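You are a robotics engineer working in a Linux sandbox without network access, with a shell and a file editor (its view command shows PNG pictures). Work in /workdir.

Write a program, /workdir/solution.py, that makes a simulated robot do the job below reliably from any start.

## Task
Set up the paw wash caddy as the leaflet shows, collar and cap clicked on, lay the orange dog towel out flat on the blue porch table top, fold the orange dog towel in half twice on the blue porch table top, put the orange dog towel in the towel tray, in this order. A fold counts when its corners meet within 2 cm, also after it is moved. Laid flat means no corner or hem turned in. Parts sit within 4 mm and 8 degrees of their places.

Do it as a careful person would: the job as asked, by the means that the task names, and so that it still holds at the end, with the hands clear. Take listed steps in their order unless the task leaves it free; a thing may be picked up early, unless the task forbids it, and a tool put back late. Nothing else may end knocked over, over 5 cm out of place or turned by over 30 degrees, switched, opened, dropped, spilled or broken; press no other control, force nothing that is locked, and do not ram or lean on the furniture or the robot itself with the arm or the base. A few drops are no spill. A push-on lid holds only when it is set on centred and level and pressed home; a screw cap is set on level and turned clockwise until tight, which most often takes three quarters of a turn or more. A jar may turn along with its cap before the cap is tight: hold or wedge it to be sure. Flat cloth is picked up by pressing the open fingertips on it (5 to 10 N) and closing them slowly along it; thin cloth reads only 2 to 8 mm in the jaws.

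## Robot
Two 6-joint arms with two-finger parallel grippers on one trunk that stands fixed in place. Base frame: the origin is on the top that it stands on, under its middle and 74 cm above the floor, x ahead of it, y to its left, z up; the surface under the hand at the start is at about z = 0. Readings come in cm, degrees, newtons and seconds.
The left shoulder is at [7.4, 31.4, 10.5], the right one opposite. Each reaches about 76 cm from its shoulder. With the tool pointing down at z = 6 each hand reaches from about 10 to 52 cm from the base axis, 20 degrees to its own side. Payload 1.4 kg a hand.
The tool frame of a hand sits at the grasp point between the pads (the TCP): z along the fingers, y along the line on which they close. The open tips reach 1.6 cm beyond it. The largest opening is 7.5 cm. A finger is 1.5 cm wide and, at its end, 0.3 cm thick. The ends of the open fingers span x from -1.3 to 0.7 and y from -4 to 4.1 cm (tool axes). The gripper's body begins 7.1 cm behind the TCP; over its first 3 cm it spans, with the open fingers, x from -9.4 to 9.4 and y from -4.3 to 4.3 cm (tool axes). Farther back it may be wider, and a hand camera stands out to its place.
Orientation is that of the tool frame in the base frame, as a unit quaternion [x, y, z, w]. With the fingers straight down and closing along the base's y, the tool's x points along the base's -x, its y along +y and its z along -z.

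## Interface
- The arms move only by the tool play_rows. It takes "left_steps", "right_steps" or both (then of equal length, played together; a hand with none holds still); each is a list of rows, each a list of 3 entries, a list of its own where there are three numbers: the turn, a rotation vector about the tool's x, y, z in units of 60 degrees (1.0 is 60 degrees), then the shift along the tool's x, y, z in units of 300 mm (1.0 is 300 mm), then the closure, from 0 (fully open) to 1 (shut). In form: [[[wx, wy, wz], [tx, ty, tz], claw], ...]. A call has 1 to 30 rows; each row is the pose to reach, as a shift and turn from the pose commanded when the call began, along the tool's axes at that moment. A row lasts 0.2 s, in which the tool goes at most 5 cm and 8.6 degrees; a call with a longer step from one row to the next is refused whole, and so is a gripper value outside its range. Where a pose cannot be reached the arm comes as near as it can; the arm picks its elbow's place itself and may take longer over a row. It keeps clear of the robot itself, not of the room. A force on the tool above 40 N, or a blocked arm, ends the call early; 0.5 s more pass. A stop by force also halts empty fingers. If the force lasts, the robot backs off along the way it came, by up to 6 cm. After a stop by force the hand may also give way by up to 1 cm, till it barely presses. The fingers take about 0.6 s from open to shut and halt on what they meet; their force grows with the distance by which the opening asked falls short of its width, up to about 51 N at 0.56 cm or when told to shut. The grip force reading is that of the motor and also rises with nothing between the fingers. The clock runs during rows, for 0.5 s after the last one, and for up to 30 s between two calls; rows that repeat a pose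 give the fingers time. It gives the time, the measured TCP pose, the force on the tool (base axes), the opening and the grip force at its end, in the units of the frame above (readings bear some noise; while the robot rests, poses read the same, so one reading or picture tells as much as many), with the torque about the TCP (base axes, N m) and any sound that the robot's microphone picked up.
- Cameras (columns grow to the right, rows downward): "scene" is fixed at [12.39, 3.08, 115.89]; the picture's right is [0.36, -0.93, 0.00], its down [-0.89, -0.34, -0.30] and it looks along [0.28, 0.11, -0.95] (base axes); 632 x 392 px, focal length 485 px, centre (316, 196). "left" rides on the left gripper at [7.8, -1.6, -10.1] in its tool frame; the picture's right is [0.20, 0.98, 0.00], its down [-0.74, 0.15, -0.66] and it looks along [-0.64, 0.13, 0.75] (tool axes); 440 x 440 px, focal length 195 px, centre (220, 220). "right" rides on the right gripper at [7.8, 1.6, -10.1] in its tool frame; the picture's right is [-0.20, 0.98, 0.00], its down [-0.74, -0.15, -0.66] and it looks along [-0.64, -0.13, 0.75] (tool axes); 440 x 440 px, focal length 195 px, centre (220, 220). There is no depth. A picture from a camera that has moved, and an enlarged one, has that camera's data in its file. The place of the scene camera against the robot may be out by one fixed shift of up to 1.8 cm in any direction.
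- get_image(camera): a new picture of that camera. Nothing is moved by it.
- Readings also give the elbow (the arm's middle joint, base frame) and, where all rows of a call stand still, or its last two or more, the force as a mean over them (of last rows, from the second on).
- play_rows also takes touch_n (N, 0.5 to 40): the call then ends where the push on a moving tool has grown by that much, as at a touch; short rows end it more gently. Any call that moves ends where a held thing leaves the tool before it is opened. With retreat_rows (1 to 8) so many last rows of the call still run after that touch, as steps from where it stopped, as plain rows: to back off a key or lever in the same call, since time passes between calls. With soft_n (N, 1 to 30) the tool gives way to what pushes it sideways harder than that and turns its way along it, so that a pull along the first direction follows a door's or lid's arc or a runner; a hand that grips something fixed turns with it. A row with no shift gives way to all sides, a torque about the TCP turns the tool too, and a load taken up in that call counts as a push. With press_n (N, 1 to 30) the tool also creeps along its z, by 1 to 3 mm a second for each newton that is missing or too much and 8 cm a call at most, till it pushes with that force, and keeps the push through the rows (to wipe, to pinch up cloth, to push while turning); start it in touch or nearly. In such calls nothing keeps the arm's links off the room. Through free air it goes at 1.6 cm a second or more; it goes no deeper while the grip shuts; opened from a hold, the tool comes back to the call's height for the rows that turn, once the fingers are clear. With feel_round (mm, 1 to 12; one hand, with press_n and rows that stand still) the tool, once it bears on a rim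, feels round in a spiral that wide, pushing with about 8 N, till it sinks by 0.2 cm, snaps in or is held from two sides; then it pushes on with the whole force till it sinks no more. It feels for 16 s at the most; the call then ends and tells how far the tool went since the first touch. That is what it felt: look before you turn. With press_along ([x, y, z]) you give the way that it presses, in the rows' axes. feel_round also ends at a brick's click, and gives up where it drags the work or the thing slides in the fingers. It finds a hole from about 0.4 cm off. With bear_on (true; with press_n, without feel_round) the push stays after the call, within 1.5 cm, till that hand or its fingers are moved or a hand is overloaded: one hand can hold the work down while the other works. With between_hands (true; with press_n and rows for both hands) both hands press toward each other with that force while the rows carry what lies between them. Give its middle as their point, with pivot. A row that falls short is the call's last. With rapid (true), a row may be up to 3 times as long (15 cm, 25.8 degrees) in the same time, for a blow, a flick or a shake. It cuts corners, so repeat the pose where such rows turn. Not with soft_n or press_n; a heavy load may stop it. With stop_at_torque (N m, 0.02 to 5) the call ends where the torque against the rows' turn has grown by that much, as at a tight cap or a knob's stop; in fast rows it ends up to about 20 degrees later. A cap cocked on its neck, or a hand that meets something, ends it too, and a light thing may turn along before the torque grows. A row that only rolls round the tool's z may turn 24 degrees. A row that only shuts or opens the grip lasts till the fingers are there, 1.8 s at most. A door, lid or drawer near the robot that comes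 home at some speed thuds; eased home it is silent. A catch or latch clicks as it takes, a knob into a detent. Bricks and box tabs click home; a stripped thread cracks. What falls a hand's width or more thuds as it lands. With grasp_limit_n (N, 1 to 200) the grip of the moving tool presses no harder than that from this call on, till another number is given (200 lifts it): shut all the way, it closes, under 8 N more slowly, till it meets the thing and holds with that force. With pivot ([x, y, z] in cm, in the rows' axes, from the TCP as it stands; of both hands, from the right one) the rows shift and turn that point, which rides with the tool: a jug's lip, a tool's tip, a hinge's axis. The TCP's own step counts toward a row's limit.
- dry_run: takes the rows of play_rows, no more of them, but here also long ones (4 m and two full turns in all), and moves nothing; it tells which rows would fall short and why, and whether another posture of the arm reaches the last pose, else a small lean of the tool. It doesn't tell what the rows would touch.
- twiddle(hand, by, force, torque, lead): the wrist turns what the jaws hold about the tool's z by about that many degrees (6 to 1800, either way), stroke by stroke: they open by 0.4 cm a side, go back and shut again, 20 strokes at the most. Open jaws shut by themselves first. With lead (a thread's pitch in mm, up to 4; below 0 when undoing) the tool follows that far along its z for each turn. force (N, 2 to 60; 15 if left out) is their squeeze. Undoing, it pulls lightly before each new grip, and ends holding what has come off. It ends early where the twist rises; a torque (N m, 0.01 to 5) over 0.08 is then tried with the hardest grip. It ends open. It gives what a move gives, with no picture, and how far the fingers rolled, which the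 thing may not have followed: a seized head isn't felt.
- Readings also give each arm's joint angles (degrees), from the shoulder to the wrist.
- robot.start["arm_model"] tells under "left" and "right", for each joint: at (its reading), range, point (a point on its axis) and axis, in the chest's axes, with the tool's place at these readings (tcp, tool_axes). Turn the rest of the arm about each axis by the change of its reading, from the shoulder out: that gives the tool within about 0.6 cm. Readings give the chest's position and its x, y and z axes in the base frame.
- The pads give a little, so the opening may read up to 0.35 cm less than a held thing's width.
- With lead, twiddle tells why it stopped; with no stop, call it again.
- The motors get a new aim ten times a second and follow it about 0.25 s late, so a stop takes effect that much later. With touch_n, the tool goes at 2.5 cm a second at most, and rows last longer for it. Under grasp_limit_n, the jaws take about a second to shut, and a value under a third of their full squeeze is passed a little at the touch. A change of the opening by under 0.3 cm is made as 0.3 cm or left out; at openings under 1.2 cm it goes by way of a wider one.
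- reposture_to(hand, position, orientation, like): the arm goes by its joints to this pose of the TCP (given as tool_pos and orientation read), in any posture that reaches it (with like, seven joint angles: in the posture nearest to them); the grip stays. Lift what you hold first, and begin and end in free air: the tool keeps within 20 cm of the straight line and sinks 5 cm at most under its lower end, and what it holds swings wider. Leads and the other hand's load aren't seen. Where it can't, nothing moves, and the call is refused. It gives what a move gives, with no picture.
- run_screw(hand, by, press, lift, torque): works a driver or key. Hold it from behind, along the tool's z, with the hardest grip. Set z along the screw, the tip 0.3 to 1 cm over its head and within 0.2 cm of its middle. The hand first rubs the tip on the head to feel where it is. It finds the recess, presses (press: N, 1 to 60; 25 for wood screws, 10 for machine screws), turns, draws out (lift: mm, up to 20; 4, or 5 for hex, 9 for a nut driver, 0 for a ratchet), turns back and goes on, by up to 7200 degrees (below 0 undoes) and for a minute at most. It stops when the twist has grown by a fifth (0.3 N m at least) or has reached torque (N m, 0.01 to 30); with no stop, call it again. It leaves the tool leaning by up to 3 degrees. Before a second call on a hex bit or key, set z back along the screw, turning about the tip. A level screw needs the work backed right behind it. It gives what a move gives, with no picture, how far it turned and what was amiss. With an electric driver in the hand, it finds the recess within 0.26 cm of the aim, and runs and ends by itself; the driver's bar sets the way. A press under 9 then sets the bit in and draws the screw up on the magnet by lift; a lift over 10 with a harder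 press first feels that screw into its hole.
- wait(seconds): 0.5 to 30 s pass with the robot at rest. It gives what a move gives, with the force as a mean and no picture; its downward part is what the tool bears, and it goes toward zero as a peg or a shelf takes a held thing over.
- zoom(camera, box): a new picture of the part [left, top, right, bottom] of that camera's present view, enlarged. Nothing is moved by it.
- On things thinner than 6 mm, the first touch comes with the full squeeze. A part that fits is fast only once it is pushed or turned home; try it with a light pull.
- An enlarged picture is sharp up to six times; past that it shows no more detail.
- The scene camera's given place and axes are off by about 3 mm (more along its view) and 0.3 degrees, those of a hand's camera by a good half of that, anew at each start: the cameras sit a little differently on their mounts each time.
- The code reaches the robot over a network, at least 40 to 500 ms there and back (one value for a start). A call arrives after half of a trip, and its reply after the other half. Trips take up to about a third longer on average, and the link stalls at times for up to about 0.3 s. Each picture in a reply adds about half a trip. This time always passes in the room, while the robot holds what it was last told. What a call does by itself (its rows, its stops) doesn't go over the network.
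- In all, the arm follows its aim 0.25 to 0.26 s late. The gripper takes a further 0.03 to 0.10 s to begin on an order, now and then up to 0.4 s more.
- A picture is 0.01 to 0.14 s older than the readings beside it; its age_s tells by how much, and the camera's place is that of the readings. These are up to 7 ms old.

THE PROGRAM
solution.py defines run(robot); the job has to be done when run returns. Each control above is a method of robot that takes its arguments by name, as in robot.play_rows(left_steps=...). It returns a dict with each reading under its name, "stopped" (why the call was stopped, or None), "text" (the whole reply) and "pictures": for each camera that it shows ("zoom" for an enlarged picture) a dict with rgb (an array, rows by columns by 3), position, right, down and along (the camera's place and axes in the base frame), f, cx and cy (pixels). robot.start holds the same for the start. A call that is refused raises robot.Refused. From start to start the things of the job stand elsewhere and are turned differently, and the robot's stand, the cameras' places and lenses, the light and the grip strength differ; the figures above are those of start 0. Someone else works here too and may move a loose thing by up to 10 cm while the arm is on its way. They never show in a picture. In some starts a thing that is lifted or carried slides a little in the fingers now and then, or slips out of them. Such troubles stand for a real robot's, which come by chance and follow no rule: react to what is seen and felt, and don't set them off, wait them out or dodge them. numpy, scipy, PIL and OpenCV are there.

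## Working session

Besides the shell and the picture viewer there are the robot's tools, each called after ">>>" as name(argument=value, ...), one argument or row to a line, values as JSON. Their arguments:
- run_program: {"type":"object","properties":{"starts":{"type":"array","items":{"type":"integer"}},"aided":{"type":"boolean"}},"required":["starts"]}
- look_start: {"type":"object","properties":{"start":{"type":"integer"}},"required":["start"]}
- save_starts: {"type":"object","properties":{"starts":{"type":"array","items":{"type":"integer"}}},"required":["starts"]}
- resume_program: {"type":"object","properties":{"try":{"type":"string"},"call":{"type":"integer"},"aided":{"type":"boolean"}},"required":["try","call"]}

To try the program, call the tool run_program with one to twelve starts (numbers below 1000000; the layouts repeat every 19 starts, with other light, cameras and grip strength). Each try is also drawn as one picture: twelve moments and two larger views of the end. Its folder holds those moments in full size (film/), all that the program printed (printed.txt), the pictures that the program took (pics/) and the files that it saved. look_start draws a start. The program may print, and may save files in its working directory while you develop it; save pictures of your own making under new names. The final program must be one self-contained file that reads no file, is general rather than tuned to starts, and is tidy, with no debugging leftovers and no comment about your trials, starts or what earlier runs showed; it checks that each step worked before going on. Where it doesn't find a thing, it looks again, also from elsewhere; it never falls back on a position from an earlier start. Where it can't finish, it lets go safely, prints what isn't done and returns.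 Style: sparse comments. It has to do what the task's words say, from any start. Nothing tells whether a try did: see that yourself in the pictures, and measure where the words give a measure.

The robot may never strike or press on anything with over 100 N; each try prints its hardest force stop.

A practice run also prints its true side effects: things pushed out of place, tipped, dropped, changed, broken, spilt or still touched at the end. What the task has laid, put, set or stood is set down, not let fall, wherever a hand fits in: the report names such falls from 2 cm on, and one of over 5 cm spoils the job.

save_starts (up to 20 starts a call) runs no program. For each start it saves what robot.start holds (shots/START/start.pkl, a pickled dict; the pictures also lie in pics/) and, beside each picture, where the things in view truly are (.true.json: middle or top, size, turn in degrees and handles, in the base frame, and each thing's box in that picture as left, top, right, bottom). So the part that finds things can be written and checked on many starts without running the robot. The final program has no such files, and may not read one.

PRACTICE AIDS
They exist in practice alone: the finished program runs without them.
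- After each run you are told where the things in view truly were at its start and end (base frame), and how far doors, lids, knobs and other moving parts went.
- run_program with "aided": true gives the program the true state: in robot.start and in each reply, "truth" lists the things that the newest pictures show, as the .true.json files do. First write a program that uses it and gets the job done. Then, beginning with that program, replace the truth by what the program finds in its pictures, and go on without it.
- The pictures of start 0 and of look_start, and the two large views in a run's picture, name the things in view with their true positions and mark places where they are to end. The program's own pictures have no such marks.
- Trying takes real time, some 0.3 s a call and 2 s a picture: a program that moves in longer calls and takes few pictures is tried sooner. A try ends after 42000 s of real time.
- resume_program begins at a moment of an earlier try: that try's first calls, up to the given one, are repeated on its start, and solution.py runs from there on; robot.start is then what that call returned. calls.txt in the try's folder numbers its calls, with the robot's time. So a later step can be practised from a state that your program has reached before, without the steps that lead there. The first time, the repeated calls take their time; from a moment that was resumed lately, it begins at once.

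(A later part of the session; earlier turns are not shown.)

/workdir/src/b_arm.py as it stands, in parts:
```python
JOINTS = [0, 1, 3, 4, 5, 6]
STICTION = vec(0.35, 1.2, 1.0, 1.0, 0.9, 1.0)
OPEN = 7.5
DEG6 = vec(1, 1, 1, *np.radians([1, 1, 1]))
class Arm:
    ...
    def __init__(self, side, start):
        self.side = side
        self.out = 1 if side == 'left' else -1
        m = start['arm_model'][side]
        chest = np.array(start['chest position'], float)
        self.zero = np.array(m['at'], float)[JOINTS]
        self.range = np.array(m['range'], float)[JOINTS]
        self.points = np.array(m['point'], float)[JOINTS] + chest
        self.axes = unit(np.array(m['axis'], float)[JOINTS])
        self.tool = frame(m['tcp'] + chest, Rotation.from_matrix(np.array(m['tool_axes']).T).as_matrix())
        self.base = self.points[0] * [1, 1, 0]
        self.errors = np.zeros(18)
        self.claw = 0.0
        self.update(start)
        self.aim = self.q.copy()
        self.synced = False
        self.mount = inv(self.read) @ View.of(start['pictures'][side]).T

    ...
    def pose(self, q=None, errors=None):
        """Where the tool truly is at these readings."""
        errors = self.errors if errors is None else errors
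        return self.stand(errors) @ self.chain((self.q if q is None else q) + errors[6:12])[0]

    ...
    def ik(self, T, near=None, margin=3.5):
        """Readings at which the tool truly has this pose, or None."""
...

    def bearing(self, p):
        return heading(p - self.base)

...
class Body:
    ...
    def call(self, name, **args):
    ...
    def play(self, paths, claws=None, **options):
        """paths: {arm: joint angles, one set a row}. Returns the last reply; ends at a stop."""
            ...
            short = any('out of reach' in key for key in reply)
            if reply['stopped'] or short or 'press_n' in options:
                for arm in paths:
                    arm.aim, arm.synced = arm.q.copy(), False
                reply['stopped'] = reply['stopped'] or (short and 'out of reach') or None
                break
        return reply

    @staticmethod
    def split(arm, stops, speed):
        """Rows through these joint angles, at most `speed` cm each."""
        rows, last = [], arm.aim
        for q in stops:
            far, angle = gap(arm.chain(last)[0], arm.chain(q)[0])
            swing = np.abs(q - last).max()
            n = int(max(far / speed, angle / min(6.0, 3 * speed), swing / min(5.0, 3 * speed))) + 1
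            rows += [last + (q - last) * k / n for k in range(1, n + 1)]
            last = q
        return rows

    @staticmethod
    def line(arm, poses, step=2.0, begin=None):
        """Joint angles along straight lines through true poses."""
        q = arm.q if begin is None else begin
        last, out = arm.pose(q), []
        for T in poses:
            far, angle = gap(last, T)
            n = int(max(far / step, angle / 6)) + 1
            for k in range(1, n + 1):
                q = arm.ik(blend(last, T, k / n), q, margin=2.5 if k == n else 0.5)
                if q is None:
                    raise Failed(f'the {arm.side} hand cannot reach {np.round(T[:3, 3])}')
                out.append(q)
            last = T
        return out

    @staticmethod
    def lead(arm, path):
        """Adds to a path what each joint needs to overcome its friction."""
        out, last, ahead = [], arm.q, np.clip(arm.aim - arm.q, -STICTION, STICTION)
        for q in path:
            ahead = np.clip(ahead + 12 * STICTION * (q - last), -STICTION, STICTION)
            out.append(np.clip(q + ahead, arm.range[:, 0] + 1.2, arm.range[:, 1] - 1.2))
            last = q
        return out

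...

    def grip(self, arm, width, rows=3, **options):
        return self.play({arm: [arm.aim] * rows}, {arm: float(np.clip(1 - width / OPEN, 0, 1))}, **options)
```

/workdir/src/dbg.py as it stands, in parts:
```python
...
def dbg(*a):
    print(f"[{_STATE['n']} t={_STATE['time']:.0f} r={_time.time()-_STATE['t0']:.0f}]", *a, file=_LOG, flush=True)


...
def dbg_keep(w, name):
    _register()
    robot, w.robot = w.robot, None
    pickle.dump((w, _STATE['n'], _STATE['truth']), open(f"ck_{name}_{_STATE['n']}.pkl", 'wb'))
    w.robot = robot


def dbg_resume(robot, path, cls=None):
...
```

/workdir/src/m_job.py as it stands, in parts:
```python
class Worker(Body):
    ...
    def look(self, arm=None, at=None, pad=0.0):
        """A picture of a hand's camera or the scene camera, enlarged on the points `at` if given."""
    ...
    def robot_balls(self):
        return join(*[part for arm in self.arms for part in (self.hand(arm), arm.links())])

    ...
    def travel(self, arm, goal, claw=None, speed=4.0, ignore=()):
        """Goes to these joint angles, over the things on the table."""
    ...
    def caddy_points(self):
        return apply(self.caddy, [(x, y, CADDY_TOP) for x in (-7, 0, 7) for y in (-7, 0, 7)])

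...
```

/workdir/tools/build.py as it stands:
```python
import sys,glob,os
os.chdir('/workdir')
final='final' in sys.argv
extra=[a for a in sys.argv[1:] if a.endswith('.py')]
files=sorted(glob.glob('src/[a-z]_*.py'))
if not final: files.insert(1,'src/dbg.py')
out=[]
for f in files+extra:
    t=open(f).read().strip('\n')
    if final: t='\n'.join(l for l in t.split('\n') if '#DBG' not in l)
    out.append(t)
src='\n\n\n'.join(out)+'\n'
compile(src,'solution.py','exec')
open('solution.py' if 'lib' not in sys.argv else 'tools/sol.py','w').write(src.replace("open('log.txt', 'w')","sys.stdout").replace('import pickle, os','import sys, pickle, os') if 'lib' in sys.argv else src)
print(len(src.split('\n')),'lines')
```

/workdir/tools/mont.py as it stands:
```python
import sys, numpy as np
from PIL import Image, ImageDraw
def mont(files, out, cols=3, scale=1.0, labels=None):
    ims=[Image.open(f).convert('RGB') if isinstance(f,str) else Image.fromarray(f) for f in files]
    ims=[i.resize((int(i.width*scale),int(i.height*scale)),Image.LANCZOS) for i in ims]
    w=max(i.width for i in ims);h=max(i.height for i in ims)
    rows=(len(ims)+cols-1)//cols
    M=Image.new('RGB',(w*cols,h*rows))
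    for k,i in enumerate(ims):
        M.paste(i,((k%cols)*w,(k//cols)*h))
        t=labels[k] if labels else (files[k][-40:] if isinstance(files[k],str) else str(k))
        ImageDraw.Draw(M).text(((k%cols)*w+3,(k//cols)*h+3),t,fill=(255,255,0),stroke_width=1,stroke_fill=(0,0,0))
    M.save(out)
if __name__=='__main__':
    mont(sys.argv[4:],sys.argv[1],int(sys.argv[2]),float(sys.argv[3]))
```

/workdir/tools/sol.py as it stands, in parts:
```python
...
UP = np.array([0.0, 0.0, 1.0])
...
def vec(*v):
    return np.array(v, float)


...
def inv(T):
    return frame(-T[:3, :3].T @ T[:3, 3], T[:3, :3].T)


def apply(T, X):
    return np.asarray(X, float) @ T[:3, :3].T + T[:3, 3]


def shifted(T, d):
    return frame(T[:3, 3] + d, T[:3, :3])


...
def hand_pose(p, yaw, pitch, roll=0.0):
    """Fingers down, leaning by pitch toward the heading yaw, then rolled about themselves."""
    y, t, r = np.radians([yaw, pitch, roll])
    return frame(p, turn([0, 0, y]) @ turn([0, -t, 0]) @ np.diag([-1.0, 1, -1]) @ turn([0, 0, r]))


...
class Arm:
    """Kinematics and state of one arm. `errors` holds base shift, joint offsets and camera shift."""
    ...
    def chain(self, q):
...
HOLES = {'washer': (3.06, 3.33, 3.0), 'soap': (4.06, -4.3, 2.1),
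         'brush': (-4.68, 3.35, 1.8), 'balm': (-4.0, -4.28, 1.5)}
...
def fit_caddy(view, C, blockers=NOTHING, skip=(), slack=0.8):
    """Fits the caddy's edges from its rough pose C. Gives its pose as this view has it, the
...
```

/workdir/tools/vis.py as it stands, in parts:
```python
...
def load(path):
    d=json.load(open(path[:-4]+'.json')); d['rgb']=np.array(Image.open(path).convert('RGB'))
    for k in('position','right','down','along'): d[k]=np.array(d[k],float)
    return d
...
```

```bash
cd /workdir && sed -n '/plan/,$p' runs/009_start2/log.txt | cut -c1-220; ls runs/009_start2 | tr '\n' ' '
```

```text
[42 t=77 r=50] plan washer [  2.84  20.   -40.48   3.94]
[42 t=77 r=50] travel left [26.45 12.55 11.2 ] height None room 1.8 1.6
[44 t=82 r=53] see washer [-0.1  -0.3   0.06] 0.9
[45 t=85 r=54] down [-0.33  0.32 -0.35] (np.float64(0.5775641823975456), np.float64(1.461938617575237))
[46 t=85 r=55] see washer [0.01 0.1  0.06] 0.84
[50 t=90 r=58] settled [-0.06  0.07 -0.06] (np.float64(0.10948526834323219), np.float64(0.3571220068535298))
[51 t=92 r=59] grip 5.55 5.6 15.8
[52 t=92 r=60] see washer [ 0.14 -0.05  0.02] 0.8
[52 t=92 r=60] in hand [-0.35  0.03 -0.12]
[53 t=92 r=60] held washer [-0.01 -0.01  0.  ] [0.04 0.11] 0.79
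[55 t=94 r=62] held washer [0. 0. 0.] [-0.02  0.01] 0.84
[55 t=94 r=63] travel left [53.33 33.23 10.37] height 15 room 0.7 0.5
[56 t=100 r=67] hover [-0.57  0.35  3.83] [1.6  0.02]
[57 t=100 r=68] held washer [-0.09  0.05 -0.04] [ 0.73 -0.47] 0.66
[58 t=100 r=69] caddy [-0.63  0.12  0.15] [ 0.22 -0.2 ] 0.89
[64 t=107 r=75] hover [0.08 0.17 2.81] [-0.18 -0.03]
[65 t=107 r=76] held washer [-0.06  0.03 -0.12] [ 1.23 -0.9 ] 0.7
[66 t=107 r=76] caddy [-0.23  0.15  0.14] [-0.27 -0.18] 0.81
[72 t=114 r=84] hover [-0.02  0.04  3.04] [0.07 0.28]
[73 t=114 r=85] held washer [-0.06  0.03 -0.13] [ 1.28 -0.96] 0.72
[74 t=114 r=86] caddy [-0.23  0.07  0.09] [-0.25  0.02] 0.91
[80 t=121 r=93] hover [-0.23 -0.01  2.61] [ 0.53 -0.18]
[81 t=121 r=94] held washer [-0.19  0.05 -0.1 ] [ 1.83 -0.85] 0.67
[82 t=121 r=94] caddy [-0.2  -0.13  0.1 ] [-0.26 -0.17] 0.79
[83 t=123 r=96] in [-0.11  0.08  2.55] [ 0.06 -0.16] [3.9 1.3 4.2] [ 0.39 -1.05  2.23 -2.43 -0.89 -0.47]
[84 t=125 r=98] in [1.23 0.13 1.01] [-2.65 -0.2 ] [1.7 1.6 6.5] [ 0.39  1.62  2.09  0.14 -0.83  0.94]
[85 t=125 r=98] held washer [-0.48  0.44 -0.18] [ 1.18 -2.86] 0.5
[88 t=129 r=101] see washer [-0.09 -0.02 -0.01] 0.4
[88 t=129 r=102] plan liner [ 2.84 30.    6.22  3.8 ]
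[88 t=129 r=102] travel left [24.85 32.05 11.9 ] height None room 1.8 1.1
[90 t=134 r=105] see liner [0.04 0.17 0.06] 0.95
[91 t=136 r=106]    reply play_rows None {'left hand out of reach, approached as far as the arm can': "row 4 (row 4: the arm would meet the robot's body; short by 1.0 cm and 0.0 degrees)"}
[91 t=136 r=106] down [ 0.08 -0.07  1.29] (np.float64(1.2931540012822105), np.float64(1.2223525950887277))
[92 t=136 r=107] see liner [ 0.08 -0.11  0.04] 0.88
[93 t=137 r=107]    reply play_rows None {'left hand out of reach, approached as far as the arm can': "row 1 (row 1: the arm would meet the robot's body; short by 1.9 cm and 2.0 degrees)"}
[93 t=137 r=107] settled [0.   0.04 1.28] (np.float64(1.2831883256844006), np.float64(1.2012318527242667))
[94 t=140 r=109] grip 3.91 4.4 15.7
[95 t=140 r=110] see liner [ 0.26 -0.02 -0.04] 0.48
[95 t=140 r=110] in hand [ 0.47 -0.04  1.19]
[96 t=140 r=111] held liner [ 0.35  0.21 -0.34] [1.94 0.41] 0.8
[98 t=142 r=114] held liner [ 0.42  0.22 -0.34] [1.5  0.37] 0.8
[99 t=143 r=115] travel left [53.2  33.18 20.76] height 21 room 1.0 0.8
[100 t=147 r=121] hover [-0.41 -0.09 10.34] [-0.14 -0.08]
[101 t=147 r=121] held liner [ 0.28  0.14 -0.27] [1.62 0.69] 0.76
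[102 t=147 r=122] see washer [ 0.05  0.04 -0.01] 0.47
[108 t=155 r=131] hover [ 0.08 -0.18  8.1 ] [0.05 0.22]
[109 t=155 r=132] held liner [ 0.03  0.08 -0.18] [3.07 1.08] 0.67
[110 t=155 r=132] see washer [-0.11 -0.21  0.05] 0.64
[116 t=162 r=140] hover [-0.17 -0.04  8.17] [0.37 0.46]
[117 t=162 r=141] held liner [ 0.02  0.19 -0.19] [3.34 0.27] 0.71
[118 t=162 r=141] see washer [-0.09  0.24  0.01] 0.72
[124 t=169 r=148] hover [0.   0.11 8.18] [ 0.08 -0.02]
[125 t=169 r=148] held liner [-0.04  0.05 -0.17] [3.73 1.29] 0.69
[126 t=169 r=149] see washer [-0.06  0.08 -0.03] 0.65
[127 t=171 r=151] in [ 0.01 -0.04  7.82] [-0.58  0.08] [3.8 0.  4.2] [-0.26 -0.64  1.16 -1.15 -0.57 -0.7 ]
[128 t=174 r=155] in [6.35 0.58 5.46] [-13.58  -0.79] [2.8 0.2 7.8] [-0.1   3.61  2.72  8.26  0.68  0.1 ]
[129 t=174 r=155] held liner [0.03 0.2  0.13] [0.68 0.11] 0.55
[132 t=178 r=158] see liner [ 0.26  0.06 -0.  ] 0.49
calls.txt ck_liner_132.pkl ck_ready_42.pkl ck_washer_88.pkl d0044_see_washer.jpg d0046_see_washer.jpg d0052_see_washer.jpg d0053_held_washer.jpg d0055_held_washer.jpg d0057_held_washer.jpg d0058_caddy.jpg d0065_held_washer.jpg d0066_caddy.jpg d0073_held_washer.jpg d0074_caddy.jpg d0081_held_washer.jpg d0082_caddy.jpg d0085_held_washer.jpg d0088_see_washer.jpg d0090_see_liner.jpg d0092_see_liner.jpg d0095_see_liner.jpg d0096_held_liner.jpg d0098_held_liner.jpg d0101_held_liner.jpg d0102_see_washer.jpg d0109_held_liner.jpg d0110_see_washer.jpg d0117_held_liner.jpg d0118_see_washer.jpg d0125_held_liner.jpg d0126_see_washer.jpg d0129_held_liner.jpg d0132_see_liner.jpg d0132_trace.pkl film film.png log.txt pics printed.txt solution.py 
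```

```bash
cd /workdir/runs/009_start2 && python3 ../../tools/mont.py ../../v/a.png 4 1 d0046* d0053* d0057* d0073* d0074* d0081* d0085* d0088* d0096* d0110* d0125* d0129*
```

```text
(no output)
```

View /workdir/v/a.png

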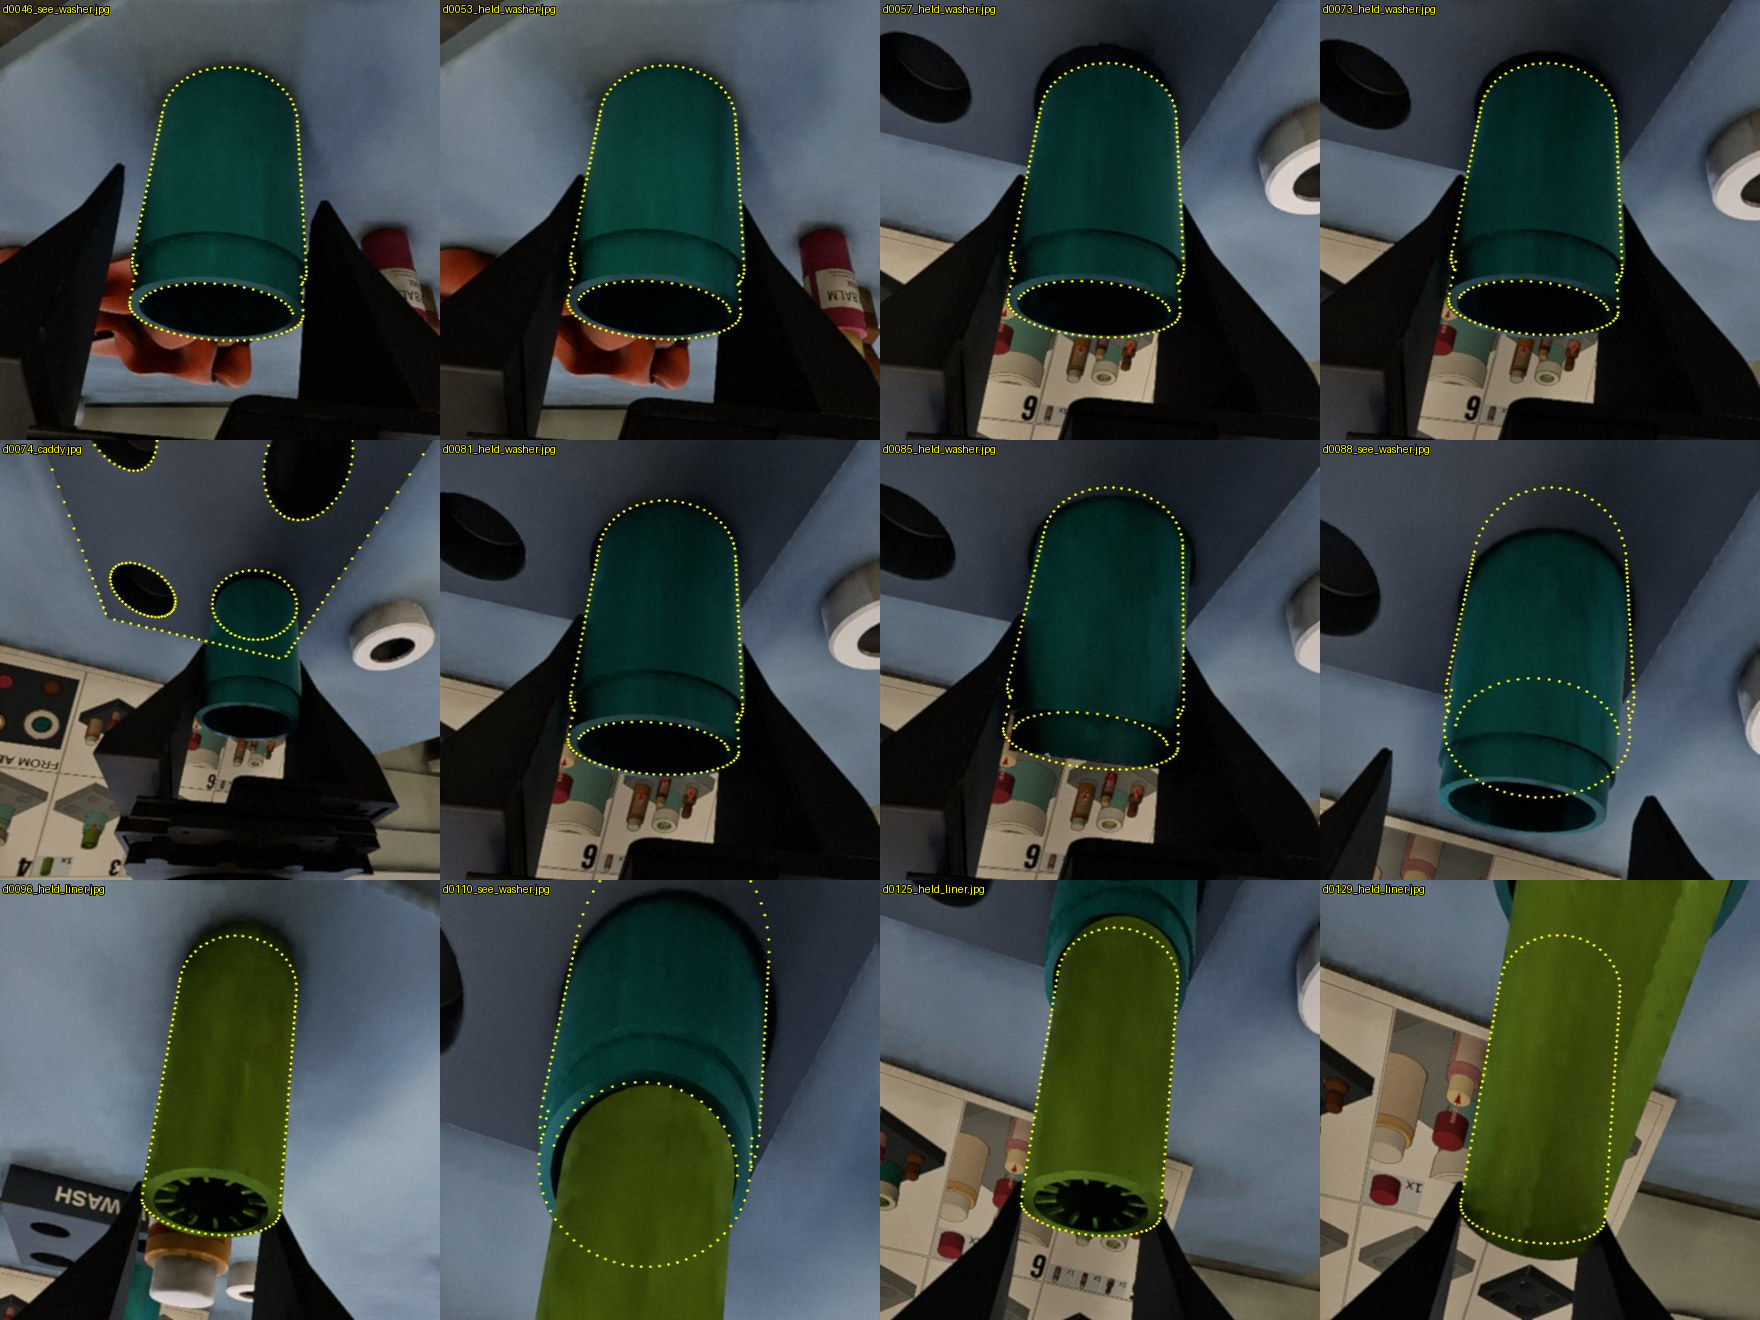

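```bash
cd /workdir && cat > /tmp/t.py <<'E'
import sys,glob,pickle; sys.path.insert(0,'/workdir/tools')
from sol import *
tr=pickle.load(open('/workdir/runs/009_start2/d0132_trace.pkl','rb'))
st=pickle.load(open('/workdir/shots/2/start.pkl','rb')); A=Arm('left',st)
last=None; X=[];Y=[]
for n,name,arms in tr:
    if name!='play_rows': continue
    aim,q,F,M,op=arms[0]
    T,P,ax=A.chain(q); J=np.vstack([np.cross(ax,T[:3,3]-P).T/100,ax.T]); tau=J.T@np.r_[F,M]
    if last is not None and (44<n<85 or n>99): print(n,'daim',aim-last[0],'dq',q-last[1],'lag',aim-q,'tau',tau)
    last=(aim,q); X.append(aim-q); Y.append(tau)
X=np.array(X);Y=np.array(Y)
for j in range(6):
    k,b=np.polyfit(np.radians(X[:,j]),Y[:,j],1); print(j,k,b,np.std(Y[:,j]-k*np.radians(X[:,j])-b))
E
python3 tools/build.py lib; python3 /tmp/t.py | sed 's/  */ /g'
```

```text
1124 lines
45 daim [ 0.75 2.51 10.79 -13.31 2.05 2.71] dq [ 0.82 1.99 11.04 -12.66 1.21 1.79] lag [ 0.23 0.85 0.68 -1.6 0.42 0.31] tau [-0.01 -0.2 -0.25 -0. -0.01 -0. ]
47 daim [-0.8 -2.29 -1.69 -0.58 -1.68 -1.96] dq [-0.31 -0.76 -0.1 -1.25 -0.49 -1.29] lag [-0.25 -0.67 -0.9 -0.94 -0.76 -0.36] tau [ 0.03 0.34 0.26 -0.02 -0. 0.01]
48 daim [ 0. 1.92 -0.1 2.4 0. 1.6 ] dq [-0.13 0.5 -0.12 0.99 -0.32 0.44] lag [-0.12 0.75 -0.89 0.47 -0.45 0.8 ] tau [ 0.06 0.05 0.45 0.36 -0.01 0.01]
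49 daim [ 0.56 -1.92 0. -1.6 1.44 0. ] dq [ 0.13 -0.85 0.09 -0.59 0.31 0.15] lag [ 0.3 -0.32 -0.98 -0.54 0.68 0.65] tau [-0.03 0.26 0.1 -0.09 0.01 -0.03]
50 daim [ 0. 1.92 -0.08 1.6 0. 0. ] dq [ 0.09 0.69 -0.02 0.39 0.17 0.09] lag [ 0.22 0.91 -1.04 0.67 0.51 0.55] tau [ 0.07 0.31 0.92 0.56 -0.04 -0.04]
51 daim [0. 0. 0. 0. 0. 0.] dq [-0.01 0.14 -0.12 0.26 0.05 0.16] lag [ 0.23 0.77 -0.92 0.41 0.46 0.4 ] tau [-0.1 0.1 0.66 0.48 0.02 0. ]
54 daim [-0.29 -3.57 -5.69 7.81 -0.21 -0.68] dq [-0.17 -1.89 -5.52 7.04 -0.11 -0.06] lag [ 0.11 -0.91 -1.09 1.18 0.36 -0.22] tau [-0.12 0.45 0.75 0.24 0.08 -0.01]
56 daim [-43.91 48.56 -64.66 16.18 1.4 1.09] dq [-43.84 49.47 -66.3 18.87 1.23 0.64] lag [ 0.05 -1.82 0.54 -1.51 0.53 0.23] tau [-0.17 -0.4 -1.31 -1.25 0.07 0.01]
59 daim [ 0.42 -3.04 7.48 -5.77 -1.59 -1.69] dq [ 0.28 -2.91 7.43 -6.45 -0.67 -1.09] lag [ 0.19 -1.95 0.58 -0.83 -0.4 -0.37] tau [-0. -0.02 -1.11 -1.22 0.04 0.01]
60 daim [-0.56 -0.13 -1.6 2.31 1.44 1.6 ] dq [-0.27 -0.29 -0.06 0.72 0.2 0.73] lag [-0.1 -1.79 -0.96 0.76 0.84 0.5 ] tau [-0.22 0.81 0.36 -0.12 0.09 -0.06]
61 daim [ 0.56 2.91 -0.16 0. 0.12 0. ] dq [ 0.29 0.11 -0.16 0.21 0.41 0.2 ] lag [ 0.17 1.01 -0.95 0.55 0.54 0.3 ] tau [-0.3 0.88 1.08 0.64 0.14 -0.04]
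62 daim [-0.56 0. 0. -1.6 -1.56 -1.6 ] dq [-0.28 0.09 -0.1 -0.19 -0.34 -0.68] lag [-0.11 0.92 -0.86 -0.86 -0.68 -0.62] tau [0.05 0.74 1.24 0.93 0.02 0.02]
63 daim [0.56 0. 1.76 0. 0. 0. ] dq [ 0.25 0.07 0.16 -0.07 -0.12 -0.28] lag [ 0.2 0.85 0.74 -0.79 -0.56 -0.34] tau [0. 0.01 0.16 0.17 0.02 0.06]
64 daim [-0.56 -1.92 -1.6 0. 1.44 1.6 ] dq [-0.25 -0.12 0.07 -0.29 0.25 0.65] lag [-0.1 -0.95 -0.94 -0.5 0.64 0.62] tau [-0.06 0.63 0.5 0.16 0.06 -0.02]
67 daim [ 0.56 3.11 -2.1 2.38 0. 0. ] dq [ 0.29 1.19 -2.38 1.19 0.2 0.27] lag [ 0.17 0.97 -0.66 0.69 0.44 0.34] tau [ 0.19 0.46 0.91 0.71 -0.06 -0.04]
68 daim [-0.56 0. 1.74 -1.6 -1.44 -1.6 ] dq [-0.23 -0.08 0.66 -0.35 -0.22 -0.64] lag [-0.16 1.05 0.42 -0.56 -0.78 -0.62] tau [ 0.16 -0.54 -0.31 -0.01 -0.01 -0.02]
69 daim [ 0.56 0.09 -1.6 1.6 0. 0. ] dq [ 0.24 0.11 -0.16 0.59 0.02 -0.1 ] lag [ 0.15 1.03 -1.02 0.45 -0.81 -0.52] tau [-0.21 0.68 1.27 0.98 0.13 -0.04]
70 daim [-0.56 0. -0.22 -1.6 0. 0. ] dq [-0.29 -0.01 -0.01 -0.51 -0.32 -0.26] lag [-0.11 1.04 -1.23 -0.63 -0.49 -0.26] tau [0.11 0.8 1.17 0.84 0. 0.03]
71 daim [ 0.56 0. -0.21 1.6 1.44 1.6 ] dq [ 0.32 0.04 -0.07 0.07 0.36 0.88] lag [ 0.13 1. -1.37 0.89 0.59 0.46] tau [-0.22 0.82 1.28 0.91 0.13 -0.07]
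72 daim [-0.56 0. -0.14 0. -1.44 0. ] dq [-0.31 0.09 -0.79 0.7 -0.3 -0.01] lag [-0.12 0.91 -0.71 0.19 -0.55 0.48] tau [ 0.07 0.84 1.31 0.95 -0. -0.01]
75 daim [ 0.65 -2.02 2.19 -1.61 1.47 0. ] dq [ 0.27 -0.18 0.97 -0.69 0.14 0.25] lag [ 0.27 -0.94 0.5 -0.73 0.78 0.23] tau [-0.04 -0.06 -0.53 -0.55 -0. -0.02]
76 daim [ 0. 0. -1.6 0. 0. -1.51] dq [ 0.03 0.01 -0.1 -0.01 0.45 -0.64] lag [ 0.24 -0.94 -0.99 -0.72 0.33 -0.64] tau [-0.26 0.65 0.62 0.31 0.06 -0.01]
77 daim [-0.56 0. -0.19 0. -1.44 0. ] dq [-0.2 -0.01 -0.02 -0.29 -0.35 -0.11] lag [-0.13 -0.93 -1.17 -0.43 -0.76 -0.53] tau [ 0.41 0.78 0.52 0.09 -0.11 0.09]
78 daim [ 0.56 0. -0.17 1.6 0. 0. ] dq [ 0.2 -0.07 -0.41 0.7 -0.26 -0.06] lag [ 0.23 -0.86 -0.93 0.47 -0.5 -0.47] tau [0.02 0.98 0.88 0.35 0.04 0.02]
79 daim [-0.56 1.92 1.97 -1.6 1.44 0. ] dq [-0.23 0.09 0.86 -0.52 0.25 -0.09] lag [-0.09 0.97 0.18 -0.61 0.69 -0.38] tau [ 0.13 -1.65 -1.5 -0.55 -0.11 0.03]
80 daim [ 0.56 0. -1.6 1.6 0. 1.6 ] dq [ 0.3 0.07 -0.12 0.15 0.36 0.86] lag [ 0.17 0.9 -1.3 0.85 0.33 0.36] tau [-0.04 0.99 1.53 1.06 0.01 -0.05]
83 daim [ 0.32 -2.26 4.24 -4.14 -1.54 -1.56] dq [ 0.1 -0.31 0.7 -0.86 -0.32 -0.73] lag [ 0.39 -1.05 2.23 -2.43 -0.89 -0.47] tau [-0.48 -1.82 -1.94 -0.93 0.14 -0.04]
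84 daim [-0.01 2.45 4.24 -4.29 0.11 1.99] dq [-0.01 -0.22 4.38 -6.86 0.06 0.57] lag [ 0.39 1.62 2.09 0.14 -0.83 0.94] tau [-0.64 -3.16 -2.45 -0.8 0.17 -0.13]
100 daim [ 2.84 67.36 -83.22 13.48 -1.52 -1.68] dq [ 3.18 68.5 -85.81 16.2 -0.26 -0.49] lag [ 0.29 -0.09 0.26 -1.23 -0.7 -0.54] tau [ 0.07 0.48 0.74 0.64 -0.01 0.06]
103 daim [-0.69 -1.84 7.04 -5.39 1.59 1.75] dq [-0.25 -0.61 6.78 -5.42 0.36 0.77] lag [-0.14 -1.32 0.52 -1.2 0.52 0.44] tau [-0.18 -0.54 -0.85 -0.66 0.02 -0.02]
104 daim [ 0.56 -0.36 -1.6 0. -1.44 0. ] dq [ 0.28 -0.17 0.09 -0.69 -0.2 0.05] lag [ 0.13 -1.5 -1.17 -0.51 -0.72 0.39] tau [-0.53 -0.02 -0.41 -0.45 0.2 -0.04]
105 daim [-0.56 -0.18 -0.37 2.03 0. -1.6 ] dq [-0.31 -0.18 -0.71 1.13 -0.34 -0.71] lag [-0.12 -1.5 -0.83 0.39 -0.38 -0.5 ] tau [-0.18 1.16 0.87 0.27 0.1 0. ]
106 daim [ 0.56 0. 1.97 -1.6 1.44 0. ] dq [ 0.24 -0.14 0.09 -0.07 0.28 -0.12] lag [ 0.21 -1.36 1.05 -1.15 0.78 -0.38] tau [ 0.41 -0.59 -1.17 -1.02 -0.19 0.04]
107 daim [-0.56 2.46 0.25 -0.35 0. 1.6 ] dq [-0.22 0.33 0.55 -0.45 0.34 0.65] lag [-0.13 0.76 0.76 -1.05 0.44 0.57] tau [-0.23 0.45 0.56 0.39 0.06 -0.05]
108 daim [ 0.56 -1.92 -1.85 0. -1.44 0. ] dq [ 0.27 -0.08 0.01 -0.26 -0.36 0.06] lag [ 0.16 -1.08 -1.11 -0.79 -0.64 0.51] tau [-0.44 0.54 0.55 0.31 0.2 -0.02]
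111 daim [ 0.27 -0.5 2.21 1.73 1.58 0. ] dq [ 0.12 -0.22 0.74 -0.09 0.37 0.11] lag [ 0.31 -1.36 0.36 1.03 0.57 0.4 ] tau [-0.26 -0.87 -1.49 -1.21 0.06 -0.06]
112 daim [ 0. -0.29 -1.6 0.23 -1.44 0. ] dq [ 0.01 0.06 -0.83 1.09 -0.42 0.11] lag [ 0.3 -1.7 -0.41 0.17 -0.45 0.29] tau [ 0. 0.54 0.51 0.23 0.05 -0.05]
113 daim [ 0. -0.34 1.6 -1.83 1.44 0. ] dq [ 0.09 -0.26 0.33 -0.67 0.49 -0.01] lag [ 0.21 -1.79 0.86 -0.99 0.5 0.3 ] tau [-0.15 -0.44 -1.04 -0.94 0. -0.02]
114 daim [-0.56 -0.09 0. -0.19 -1.44 0. ] dq [-0.21 -0.01 0. 0.01 -0.19 -0.03] lag [-0.14 -1.87 0.86 -1.19 -0.75 0.33] tau [ 0.13 -0.1 -0.65 -0.7 -0.05 0.02]
115 daim [ 0.56 -0.08 0. -0.2 0. 0. ] dq [ 0.21 -0.34 0.51 -0.5 -0.03 0.01] lag [ 0.21 -1.61 0.34 -0.89 -0.72 0.32] tau [ 0.13 -0.52 -0.99 -0.82 -0.03 -0. ]
116 daim [-0.56 2.83 -1.6 1.99 0. 0. ] dq [-0.27 0.38 -0.56 0.67 -0.34 0.03] lag [-0.09 0.84 -0.7 0.43 -0.38 0.29] tau [-0.09 0.92 1.31 0.94 0.1 -0.05]
119 daim [-0.32 -2.15 1.95 -1.72 1.28 -1.64] dq [-0.03 -0.19 0.21 -0.12 0.21 -0.97] lag [-0.37 -1.12 1.04 -1.17 0.69 -0.38] tau [ 0.15 -0.15 -0.63 -0.66 -0.05 0.03]
120 daim [-0.09 -0.16 0.24 -0.37 0. 1.6 ] dq [-0.22 0. 0.85 -0.74 0.06 0.37] lag [-0.24 -1.29 0.44 -0.8 0.63 0.85] tau [-0.08 -0.37 -0.95 -0.87 0.03 -0.01]
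121 daim [ 0.65 -0.17 -1.84 1.97 0. 0. ] dq [ 0.25 -0.02 -0.27 0.59 0.1 0.5 ] lag [ 0.16 -1.44 -1.13 0.58 0.54 0.35] tau [-0.01 0.59 0.49 0.19 0.01 -0.06]
122 daim [-0.56 -0.15 -0.33 -1.6 -1.44 -1.6 ] dq [-0.21 0.08 -1.05 0.17 -0.37 -0.59] lag [-0.19 -1.67 -0.42 -1.2 -0.53 -0.66] tau [-0.35 0.97 0.86 0.39 0.14 0.01]
123 daim [ 0.56 -0.23 1.93 -0.4 1.44 0. ] dq [ 0.17 -0.32 0.98 -0.71 0.2 -0.28] lag [ 0.2 -1.58 0.53 -0.88 0.71 -0.38] tau [ 0.04 -0.74 -1.35 -1.09 -0.03 0.05]
124 daim [-0.56 2.63 -1.6 2. 0. 1.6 ] dq [-0.17 0.18 -0.24 0.27 0.11 0.57] lag [-0.19 0.87 -0.83 0.85 0.6 0.66] tau [-0.35 0.01 0.33 0.36 0.15 -0.09]
127 daim [-0.17 -3.29 5.89 -4.77 -1.68 -1.91] dq [-0.09 -1.78 3.91 -2.77 -0.52 -0.55] lag [-0.26 -0.64 1.16 -1.15 -0.57 -0.7 ] tau [ 0.07 -1.5 -1.85 -1.12 -0.05 0.06]
128 daim [ 0.06 -0.31 20.5 -18.01 1.78 1.96] dq [ -0.1 -4.56 18.94 -27.42 0.53 1.16] lag [-0.1 3.61 2.72 8.26 0.68 0.1 ] tau [-0.01 -3.55 -3.39 -1.46 -0.01 -0.01]
130 daim [0. 0. 0. 0. 0. 0.] dq [0.02 3.12 2.74 7.38 0.09 0.08] lag [-0.12 0.48 -0.02 0.88 0.58 0.02] tau [ 0.06 -0.2 0.02 0.11 -0.1 0.05]
131 daim [ 0.11 0.77 -8.1 7.19 0.12 0.23] dq [ 0.09 0.05 -6.43 6.43 0.18 0.02] lag [-0.1 1.2 -1.69 1.64 0.53 0.23] tau [ 0.08 0.66 1.38 1. -0.03 -0.01]
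0 -3.847869645900014 -0.03551936502304447 0.1934898824520142
1 -5.474816869044561 -0.0380770048778552 0.7807486708508419
2 -40.64912712538355 -0.07104940769142219 0.5805831919562906
3 4.124746705367618 -0.054150754292370595 0.6188186942918228
4 -1.826716210491008 0.016657638845242625 0.07805267207186944
5 -1.6201394785537935 -0.0008498632707496226 0.040343589304441596
```

```bash
cd /workdir
python3 - <<'E'
p='src/b_arm.py'; s=open(p).read()
s=s.replace("STICTION = vec(0.35, 1.2, 1.0, 1.0, 0.9, 1.0)\n","DRAG = vec(0.18, 1.0, 0.7, 0.7, 0.5, 0.45)\nSTIFFNESS = np.radians([80, 80, 80, 10, 10, 10])\nRUN_UP = vec(0.5, 0.9, 0.9, 1.0, 0.9, 1.0)\n")
s=s.replace("        self.claw = 0.0\n","        self.claw = 0.0\n        self.lag = np.array([-DRAG, DRAG])\n")
s=s.replace("""    def bearing(self, p):""","""    def trail(self, way):
        \"\"\"How far each joint stays behind its aim when it moves this way (1 or -1).\"\"\"
        return np.where(way > 0, self.lag[1], self.lag[0])

    def learn(self, way):
        \"\"\"Takes the present lag as that of the joints that have just come this way (0: unknown).\"\"\"
        lag = np.clip(self.aim - self.q, -2.5 * DRAG - 0.3, 2.5 * DRAG + 0.3)
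        change = np.where(way == 0, 0, lag - self.trail(way))
        self.lag = self.lag + change * np.where([way < 0, way > 0], 1.0, 0.5)
        middle = self.lag.mean(0)
        half = np.clip((self.lag[1] - self.lag[0]) / 2, 0.6 * DRAG, 1.6 * DRAG)
        middle = np.where(way == 0, middle, lag - way * half)
        self.lag = np.array([middle - half, middle + half])

    def bearing(self, p):""")
a=s.index("    @staticmethod\n    def lead"); b=s.index("    def grip(")
s=s[:a]+'''    @staticmethod
    def lead(arm, path):
        """Adds to a path what each joint needs to overcome its friction."""
        out, last, ahead = [], arm.q, np.clip(arm.aim - arm.q, *arm.lag)
        for q in path:
            ahead = np.clip(ahead + 12 * DRAG * (q - last), *arm.lag)
            out.append(np.clip(q + ahead, arm.range[:, 0] + 1.2, arm.range[:, 1] - 1.2))
            last = q
        return out

    def follow(self, arm, path, speed=3.0, claw=None, **options):
        rows = self.split(arm, self.lead(arm, path), speed)
        return self.play({arm: rows}, None if claw is None else {arm: claw}, **options)

    def move(self, arm, *poses, speed=3.0, claw=None, **options):
        return self.follow(arm, self.line(arm, poses, 0.8 * speed), speed, claw, **options)

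    def arrive(self, arm, T, away):
        """Backs off toward `away` and comes to T in one run of every joint, so that their lag repeats."""
        back, goal = self.line(arm, [shifted(T, away), T], 99)[-2:]
        way = np.where(goal >= back, 1, -1)
        back = goal - way * np.maximum(np.abs(goal - back), RUN_UP)
        aims = [back + arm.trail(np.where(way * (back - arm.q) < 0, -way, way)), back + arm.trail(way), goal + arm.trail(way)]
        rows = self.split(arm, aims[:1], 1.5) + aims[:1] + [aims[1] + t * (aims[2] - aims[1]) for t in (0.25, 0.5, 0.75, 1, 1, 1)]
        reply = self.play({arm: rows})
        if not reply['stopped']:
            arm.learn(way)
        return reply

'''+s[b:]
open(p,'w').write(s)
E
cat > /tmp/exp.py <<'E'
def run(robot):
    w=dbg_resume(robot,'009_start2/ck_ready_42.pkl'); A=w.left
    for a in w.arms: a.lag=np.array([-DRAG,DRAG])
    for name,h,pit in [('washer',11,20),('balm',13,30),('washer',19,32)]:
        p=apply(w.caddy,HOLES[name][:2]+(h,)); T=hand_pose(p,A.bearing(p),pit); tip=apply(inv(T),p-6*UP)
        w.travel(A,A.ik(shifted(T,1.5*UP)))
        for k in range(6):
            w.arrive(A,T,1.5*UP)
            e=apply(A.pose(),tip)-apply(T,tip)
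            v=w.look(A,w.caddy_points(),1); C,_,m=fit_caddy(v,w.caddy,w.robot_balls())
            dbg(name,e,'lag',A.aim-A.q,'caddy',apply(C,HOLES[name][:2]+(3,))-apply(w.caddy,HOLES[name][:2]+(3,)))
        w.call('wait',seconds=3); dbg('waited',apply(A.pose(),tip)-apply(T,tip))
        for k in range(1,5):
            T2=shifted(T,-.5*k*UP); w.move(A,T2,speed=.8); dbg('down',apply(A.pose(),tip)-apply(T2,tip),A.aim-A.q)
E
python3 tools/build.py /tmp/exp.py
```

```text
1150 lines
```

>>> resume_program(
  try="009_start2",
  call=42,
  aided=true,
)

```text
start 2: the program ran to its end; ended at 157 s after 54 calls; force stops 0; side effects: none; picture: runs/010_start2/film.png
truly, at the start (base frame, cm): paw washer middle [25.9, 12.1, 4.1], turned 2.0 degrees; paw soap middle [31.5, 32.7, 5.0], turned 131.0 degrees; paw balm stick middle [37.3, 16.5, 3.8], turned 30.0 degrees; mud brush middle [45.9, 17.1, 3.5], turned 145.0 degrees; bristle liner middle [24.3, 31.6, 4.5], turned 85.0 degrees; splash collar middle [53.5, 45.2, 1.4], turned 125.0 degrees; balm cap middle [40.5, 58.3, 1.1], turned -74.0 degrees; orange dog towel middle [39.3, -4.0, 2.3], its own corners [[42.2, -6.6, 0.4], [51.3, -1.4, 0.3], [44.8, -5.9, 2.0], [25.8, -17.2, 1.2]], 27% lying open; blue porch table top top [57.5, 0.0, 0.0], turned -180.0 degrees; tray top [40.0, -35.0, 0.4], turned -90.0 degrees; towel tray middle [40.0, -35.0, 1.5], turned -90.0 degrees; paw wash caddy middle [50.0, 29.5, 1.5], turned -90.0 degrees
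truly, at the end (base frame, cm): paw washer middle [25.9, 12.1, 4.1], turned 2.0 degrees; paw soap middle [31.5, 32.7, 5.0], turned 131.0 degrees; paw balm stick middle [37.3, 16.5, 3.8], turned 30.0 degrees; mud brush middle [45.9, 17.1, 3.5], turned 145.0 degrees; bristle liner middle [24.3, 31.6, 4.5], turned 85.0 degrees; splash collar middle [53.5, 45.2, 1.4], turned 125.0 degrees; balm cap middle [40.5, 58.3, 1.1], turned -74.0 degrees; orange dog towel middle [39.3, -4.0, 2.3], its own corners [[42.2, -6.6, 0.4], [51.3, -1.4, 0.3], [44.8, -5.9, 2.0], [25.8, -17.2, 1.2]], 27% lying open; blue porch table top top [57.5, 0.0, 0.0], turned -180.0 degrees; tray top [40.0, -35.0, 0.4], turned -90.0 degrees; paw wash caddy middle [50.0, 29.5, 1.5], turned -90.0 degrees; towel tray middle [40.0, -35.0, 1.5], turned -90.0 degrees; leaflet middle [81.0, 24.6, 13.3], turned -97.0 degrees
```

```bash
cd /workdir && cat $(ls -d runs/* | tail -1)/log.txt | cut -c1-200
```

```text
[42 t=0 r=49] travel left [53.61 33.28 12.5 ] height None room 7.9 2.0
[45 t=82 r=54] washer [-0.1  -0.02 -0.52] lag [-0.27 -1.87  1.11 -1.07 -0.68 -0.49] caddy [-0.25  0.08  0.13]
[47 t=85 r=56] washer [ 0.08 -0.04  0.08] lag [-0.27 -2.02  1.54 -1.26 -0.64 -0.73] caddy [-0.25  0.09  0.14]
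[49 t=88 r=58] washer [-0.04  0.07 -0.15] lag [-0.27 -1.75  0.71 -0.67 -0.79 -0.59] caddy [-0.26  0.1   0.14]
[51 t=91 r=60] washer [-0.02 -0.02  0.48] lag [-0.27 -1.53  1.42 -1.35 -0.67 -0.36] caddy [-0.26  0.11  0.13]
[53 t=93 r=62] washer [-0.07 -0.02 -0.39] lag [-0.26 -1.4   0.33 -0.58 -0.61 -0.38] caddy [-0.27  0.09  0.14]
[55 t=96 r=64] washer [0.09 0.03 0.07] lag [-0.26 -1.23  0.14 -0.27 -0.66 -0.31] caddy [-0.26  0.08  0.15]
[56 t=100 r=66] waited [0.07 0.03 0.05]
[57 t=101 r=66] down [0.02 0.02 0.28] [-0.25 -1.39  1.06 -0.99 -0.64  0.19]
[58 t=102 r=67] down [-0.08  0.01 -0.11] [-0.2  -1.54  0.46 -0.62 -0.53  0.52]
[59 t=103 r=67] down [-0.11 -0.03 -0.2 ] [-0.16 -1.55  0.31 -0.55 -0.5   0.35]
[60 t=104 r=68] down [ 0.03 -0.06  0.06] [-0.2  -1.73  1.16 -1.02 -0.42 -0.34]
[60 t=104 r=68] travel left [46.55 25.67 14.5 ] height None room 6.4 2.0
[63 t=108 r=71] balm [0.07 0.11 0.25] lag [-0.18 -1.49  1.08 -1.06 -0.83 -0.39] caddy [-0.    0.05  0.1 ]
[65 t=111 r=73] balm [-0.02  0.07 -0.04] lag [-0.1  -1.4   0.86 -0.91 -0.84 -0.33] caddy [0.02 0.04 0.09]
[67 t=114 r=75] balm [ 0.01 -0.04  0.05] lag [-0.08 -1.5   1.11 -1.12 -0.75 -0.52] caddy [-0.01 -0.01  0.11]
[69 t=116 r=76] balm [-0.02 -0.05  0.03] lag [-0.08 -1.41  1.07 -1.13 -0.6  -0.51] caddy [-0.    0.    0.11]
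[71 t=119 r=78] balm [ 0.02 -0.07 -0.08] lag [-0.19 -1.5   1.   -0.99 -0.61 -0.48] caddy [-0.03  0.05  0.08]
[73 t=122 r=80] balm [ 0.01 -0.07  0.05] lag [-0.29 -1.37  0.91 -0.89 -0.65 -0.51] caddy [0.01 0.07 0.1 ]
[74 t=126 r=81] waited [-0.03 -0.06  0.02]
[75 t=127 r=82] down [-0.05 -0.1   0.01] [-0.37  0.89  0.84 -0.91 -0.5  -0.43]
[76 t=128 r=83] down [-0.1  -0.04 -0.03] [-0.35  0.7   1.07 -1.23  0.46  0.14]
[77 t=129 r=83] down [-0.23 -0.02 -0.17] [-0.35  0.25  0.63 -1.03  0.42  0.38]
[78 t=130 r=84] down [-0.01  0.02  0.01] [-0.26  0.78  1.01 -1.03  0.36  0.14]
[78 t=130 r=84] travel left [53.61 33.28 20.5 ] height None room 4.3 2.0
[81 t=135 r=87] washer [ 0.05  0.1  -0.23] lag [-0.31 -1.85  1.24 -1.04 -0.94 -0.54] caddy [-0.08  0.09  0.07]
[83 t=138 r=88] washer [-0.07 -0.08 -0.04] lag [-0.27 -1.64  0.83 -0.89 -0.71 -0.68] caddy [-0.09  0.12  0.11]
[85 t=141 r=90] washer [-0.08  0.07 -0.08] lag [-0.21 -1.68  0.79 -1.02 -0.69 -0.4 ] caddy [-0.13  0.1   0.07]
[87 t=143 r=92] washer [0.09 0.04 0.09] lag [-0.23 -1.57  0.74 -0.79 -0.9  -0.55] caddy [-0.1   0.06  0.07]
[89 t=146 r=93] washer [-0.02 -0.17  0.03] lag [-0.17 -1.43  0.59 -0.72 -0.31 -0.5 ] caddy [-0.07  0.11  0.08]
[91 t=149 r=95] washer [0.1  0.18 0.03] lag [-0.18 -1.83  1.28 -1.01 -0.76 -0.45] caddy [-0.08  0.04  0.06]
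[92 t=153 r=97] waited [0.09 0.22 0.08]
[93 t=154 r=97] down [-0.08 -0.09 -0.14] [-0.04 -2.24  1.77 -1.57 -0.56 -0.06]
[94 t=155 r=98] down [-0.24 -0.05 -0.22] [-0.13 -2.03  1.32 -1.53  0.39  0.4 ]
[95 t=156 r=98] down [-0.25 -0.   -0.14] [-0.12 -1.94  1.34 -1.54  0.44  0.36]
[96 t=156 r=99] down [-0.27 -0.07 -0.04] [-0.03 -1.17  0.24 -0.71  0.37 -0.23]
```

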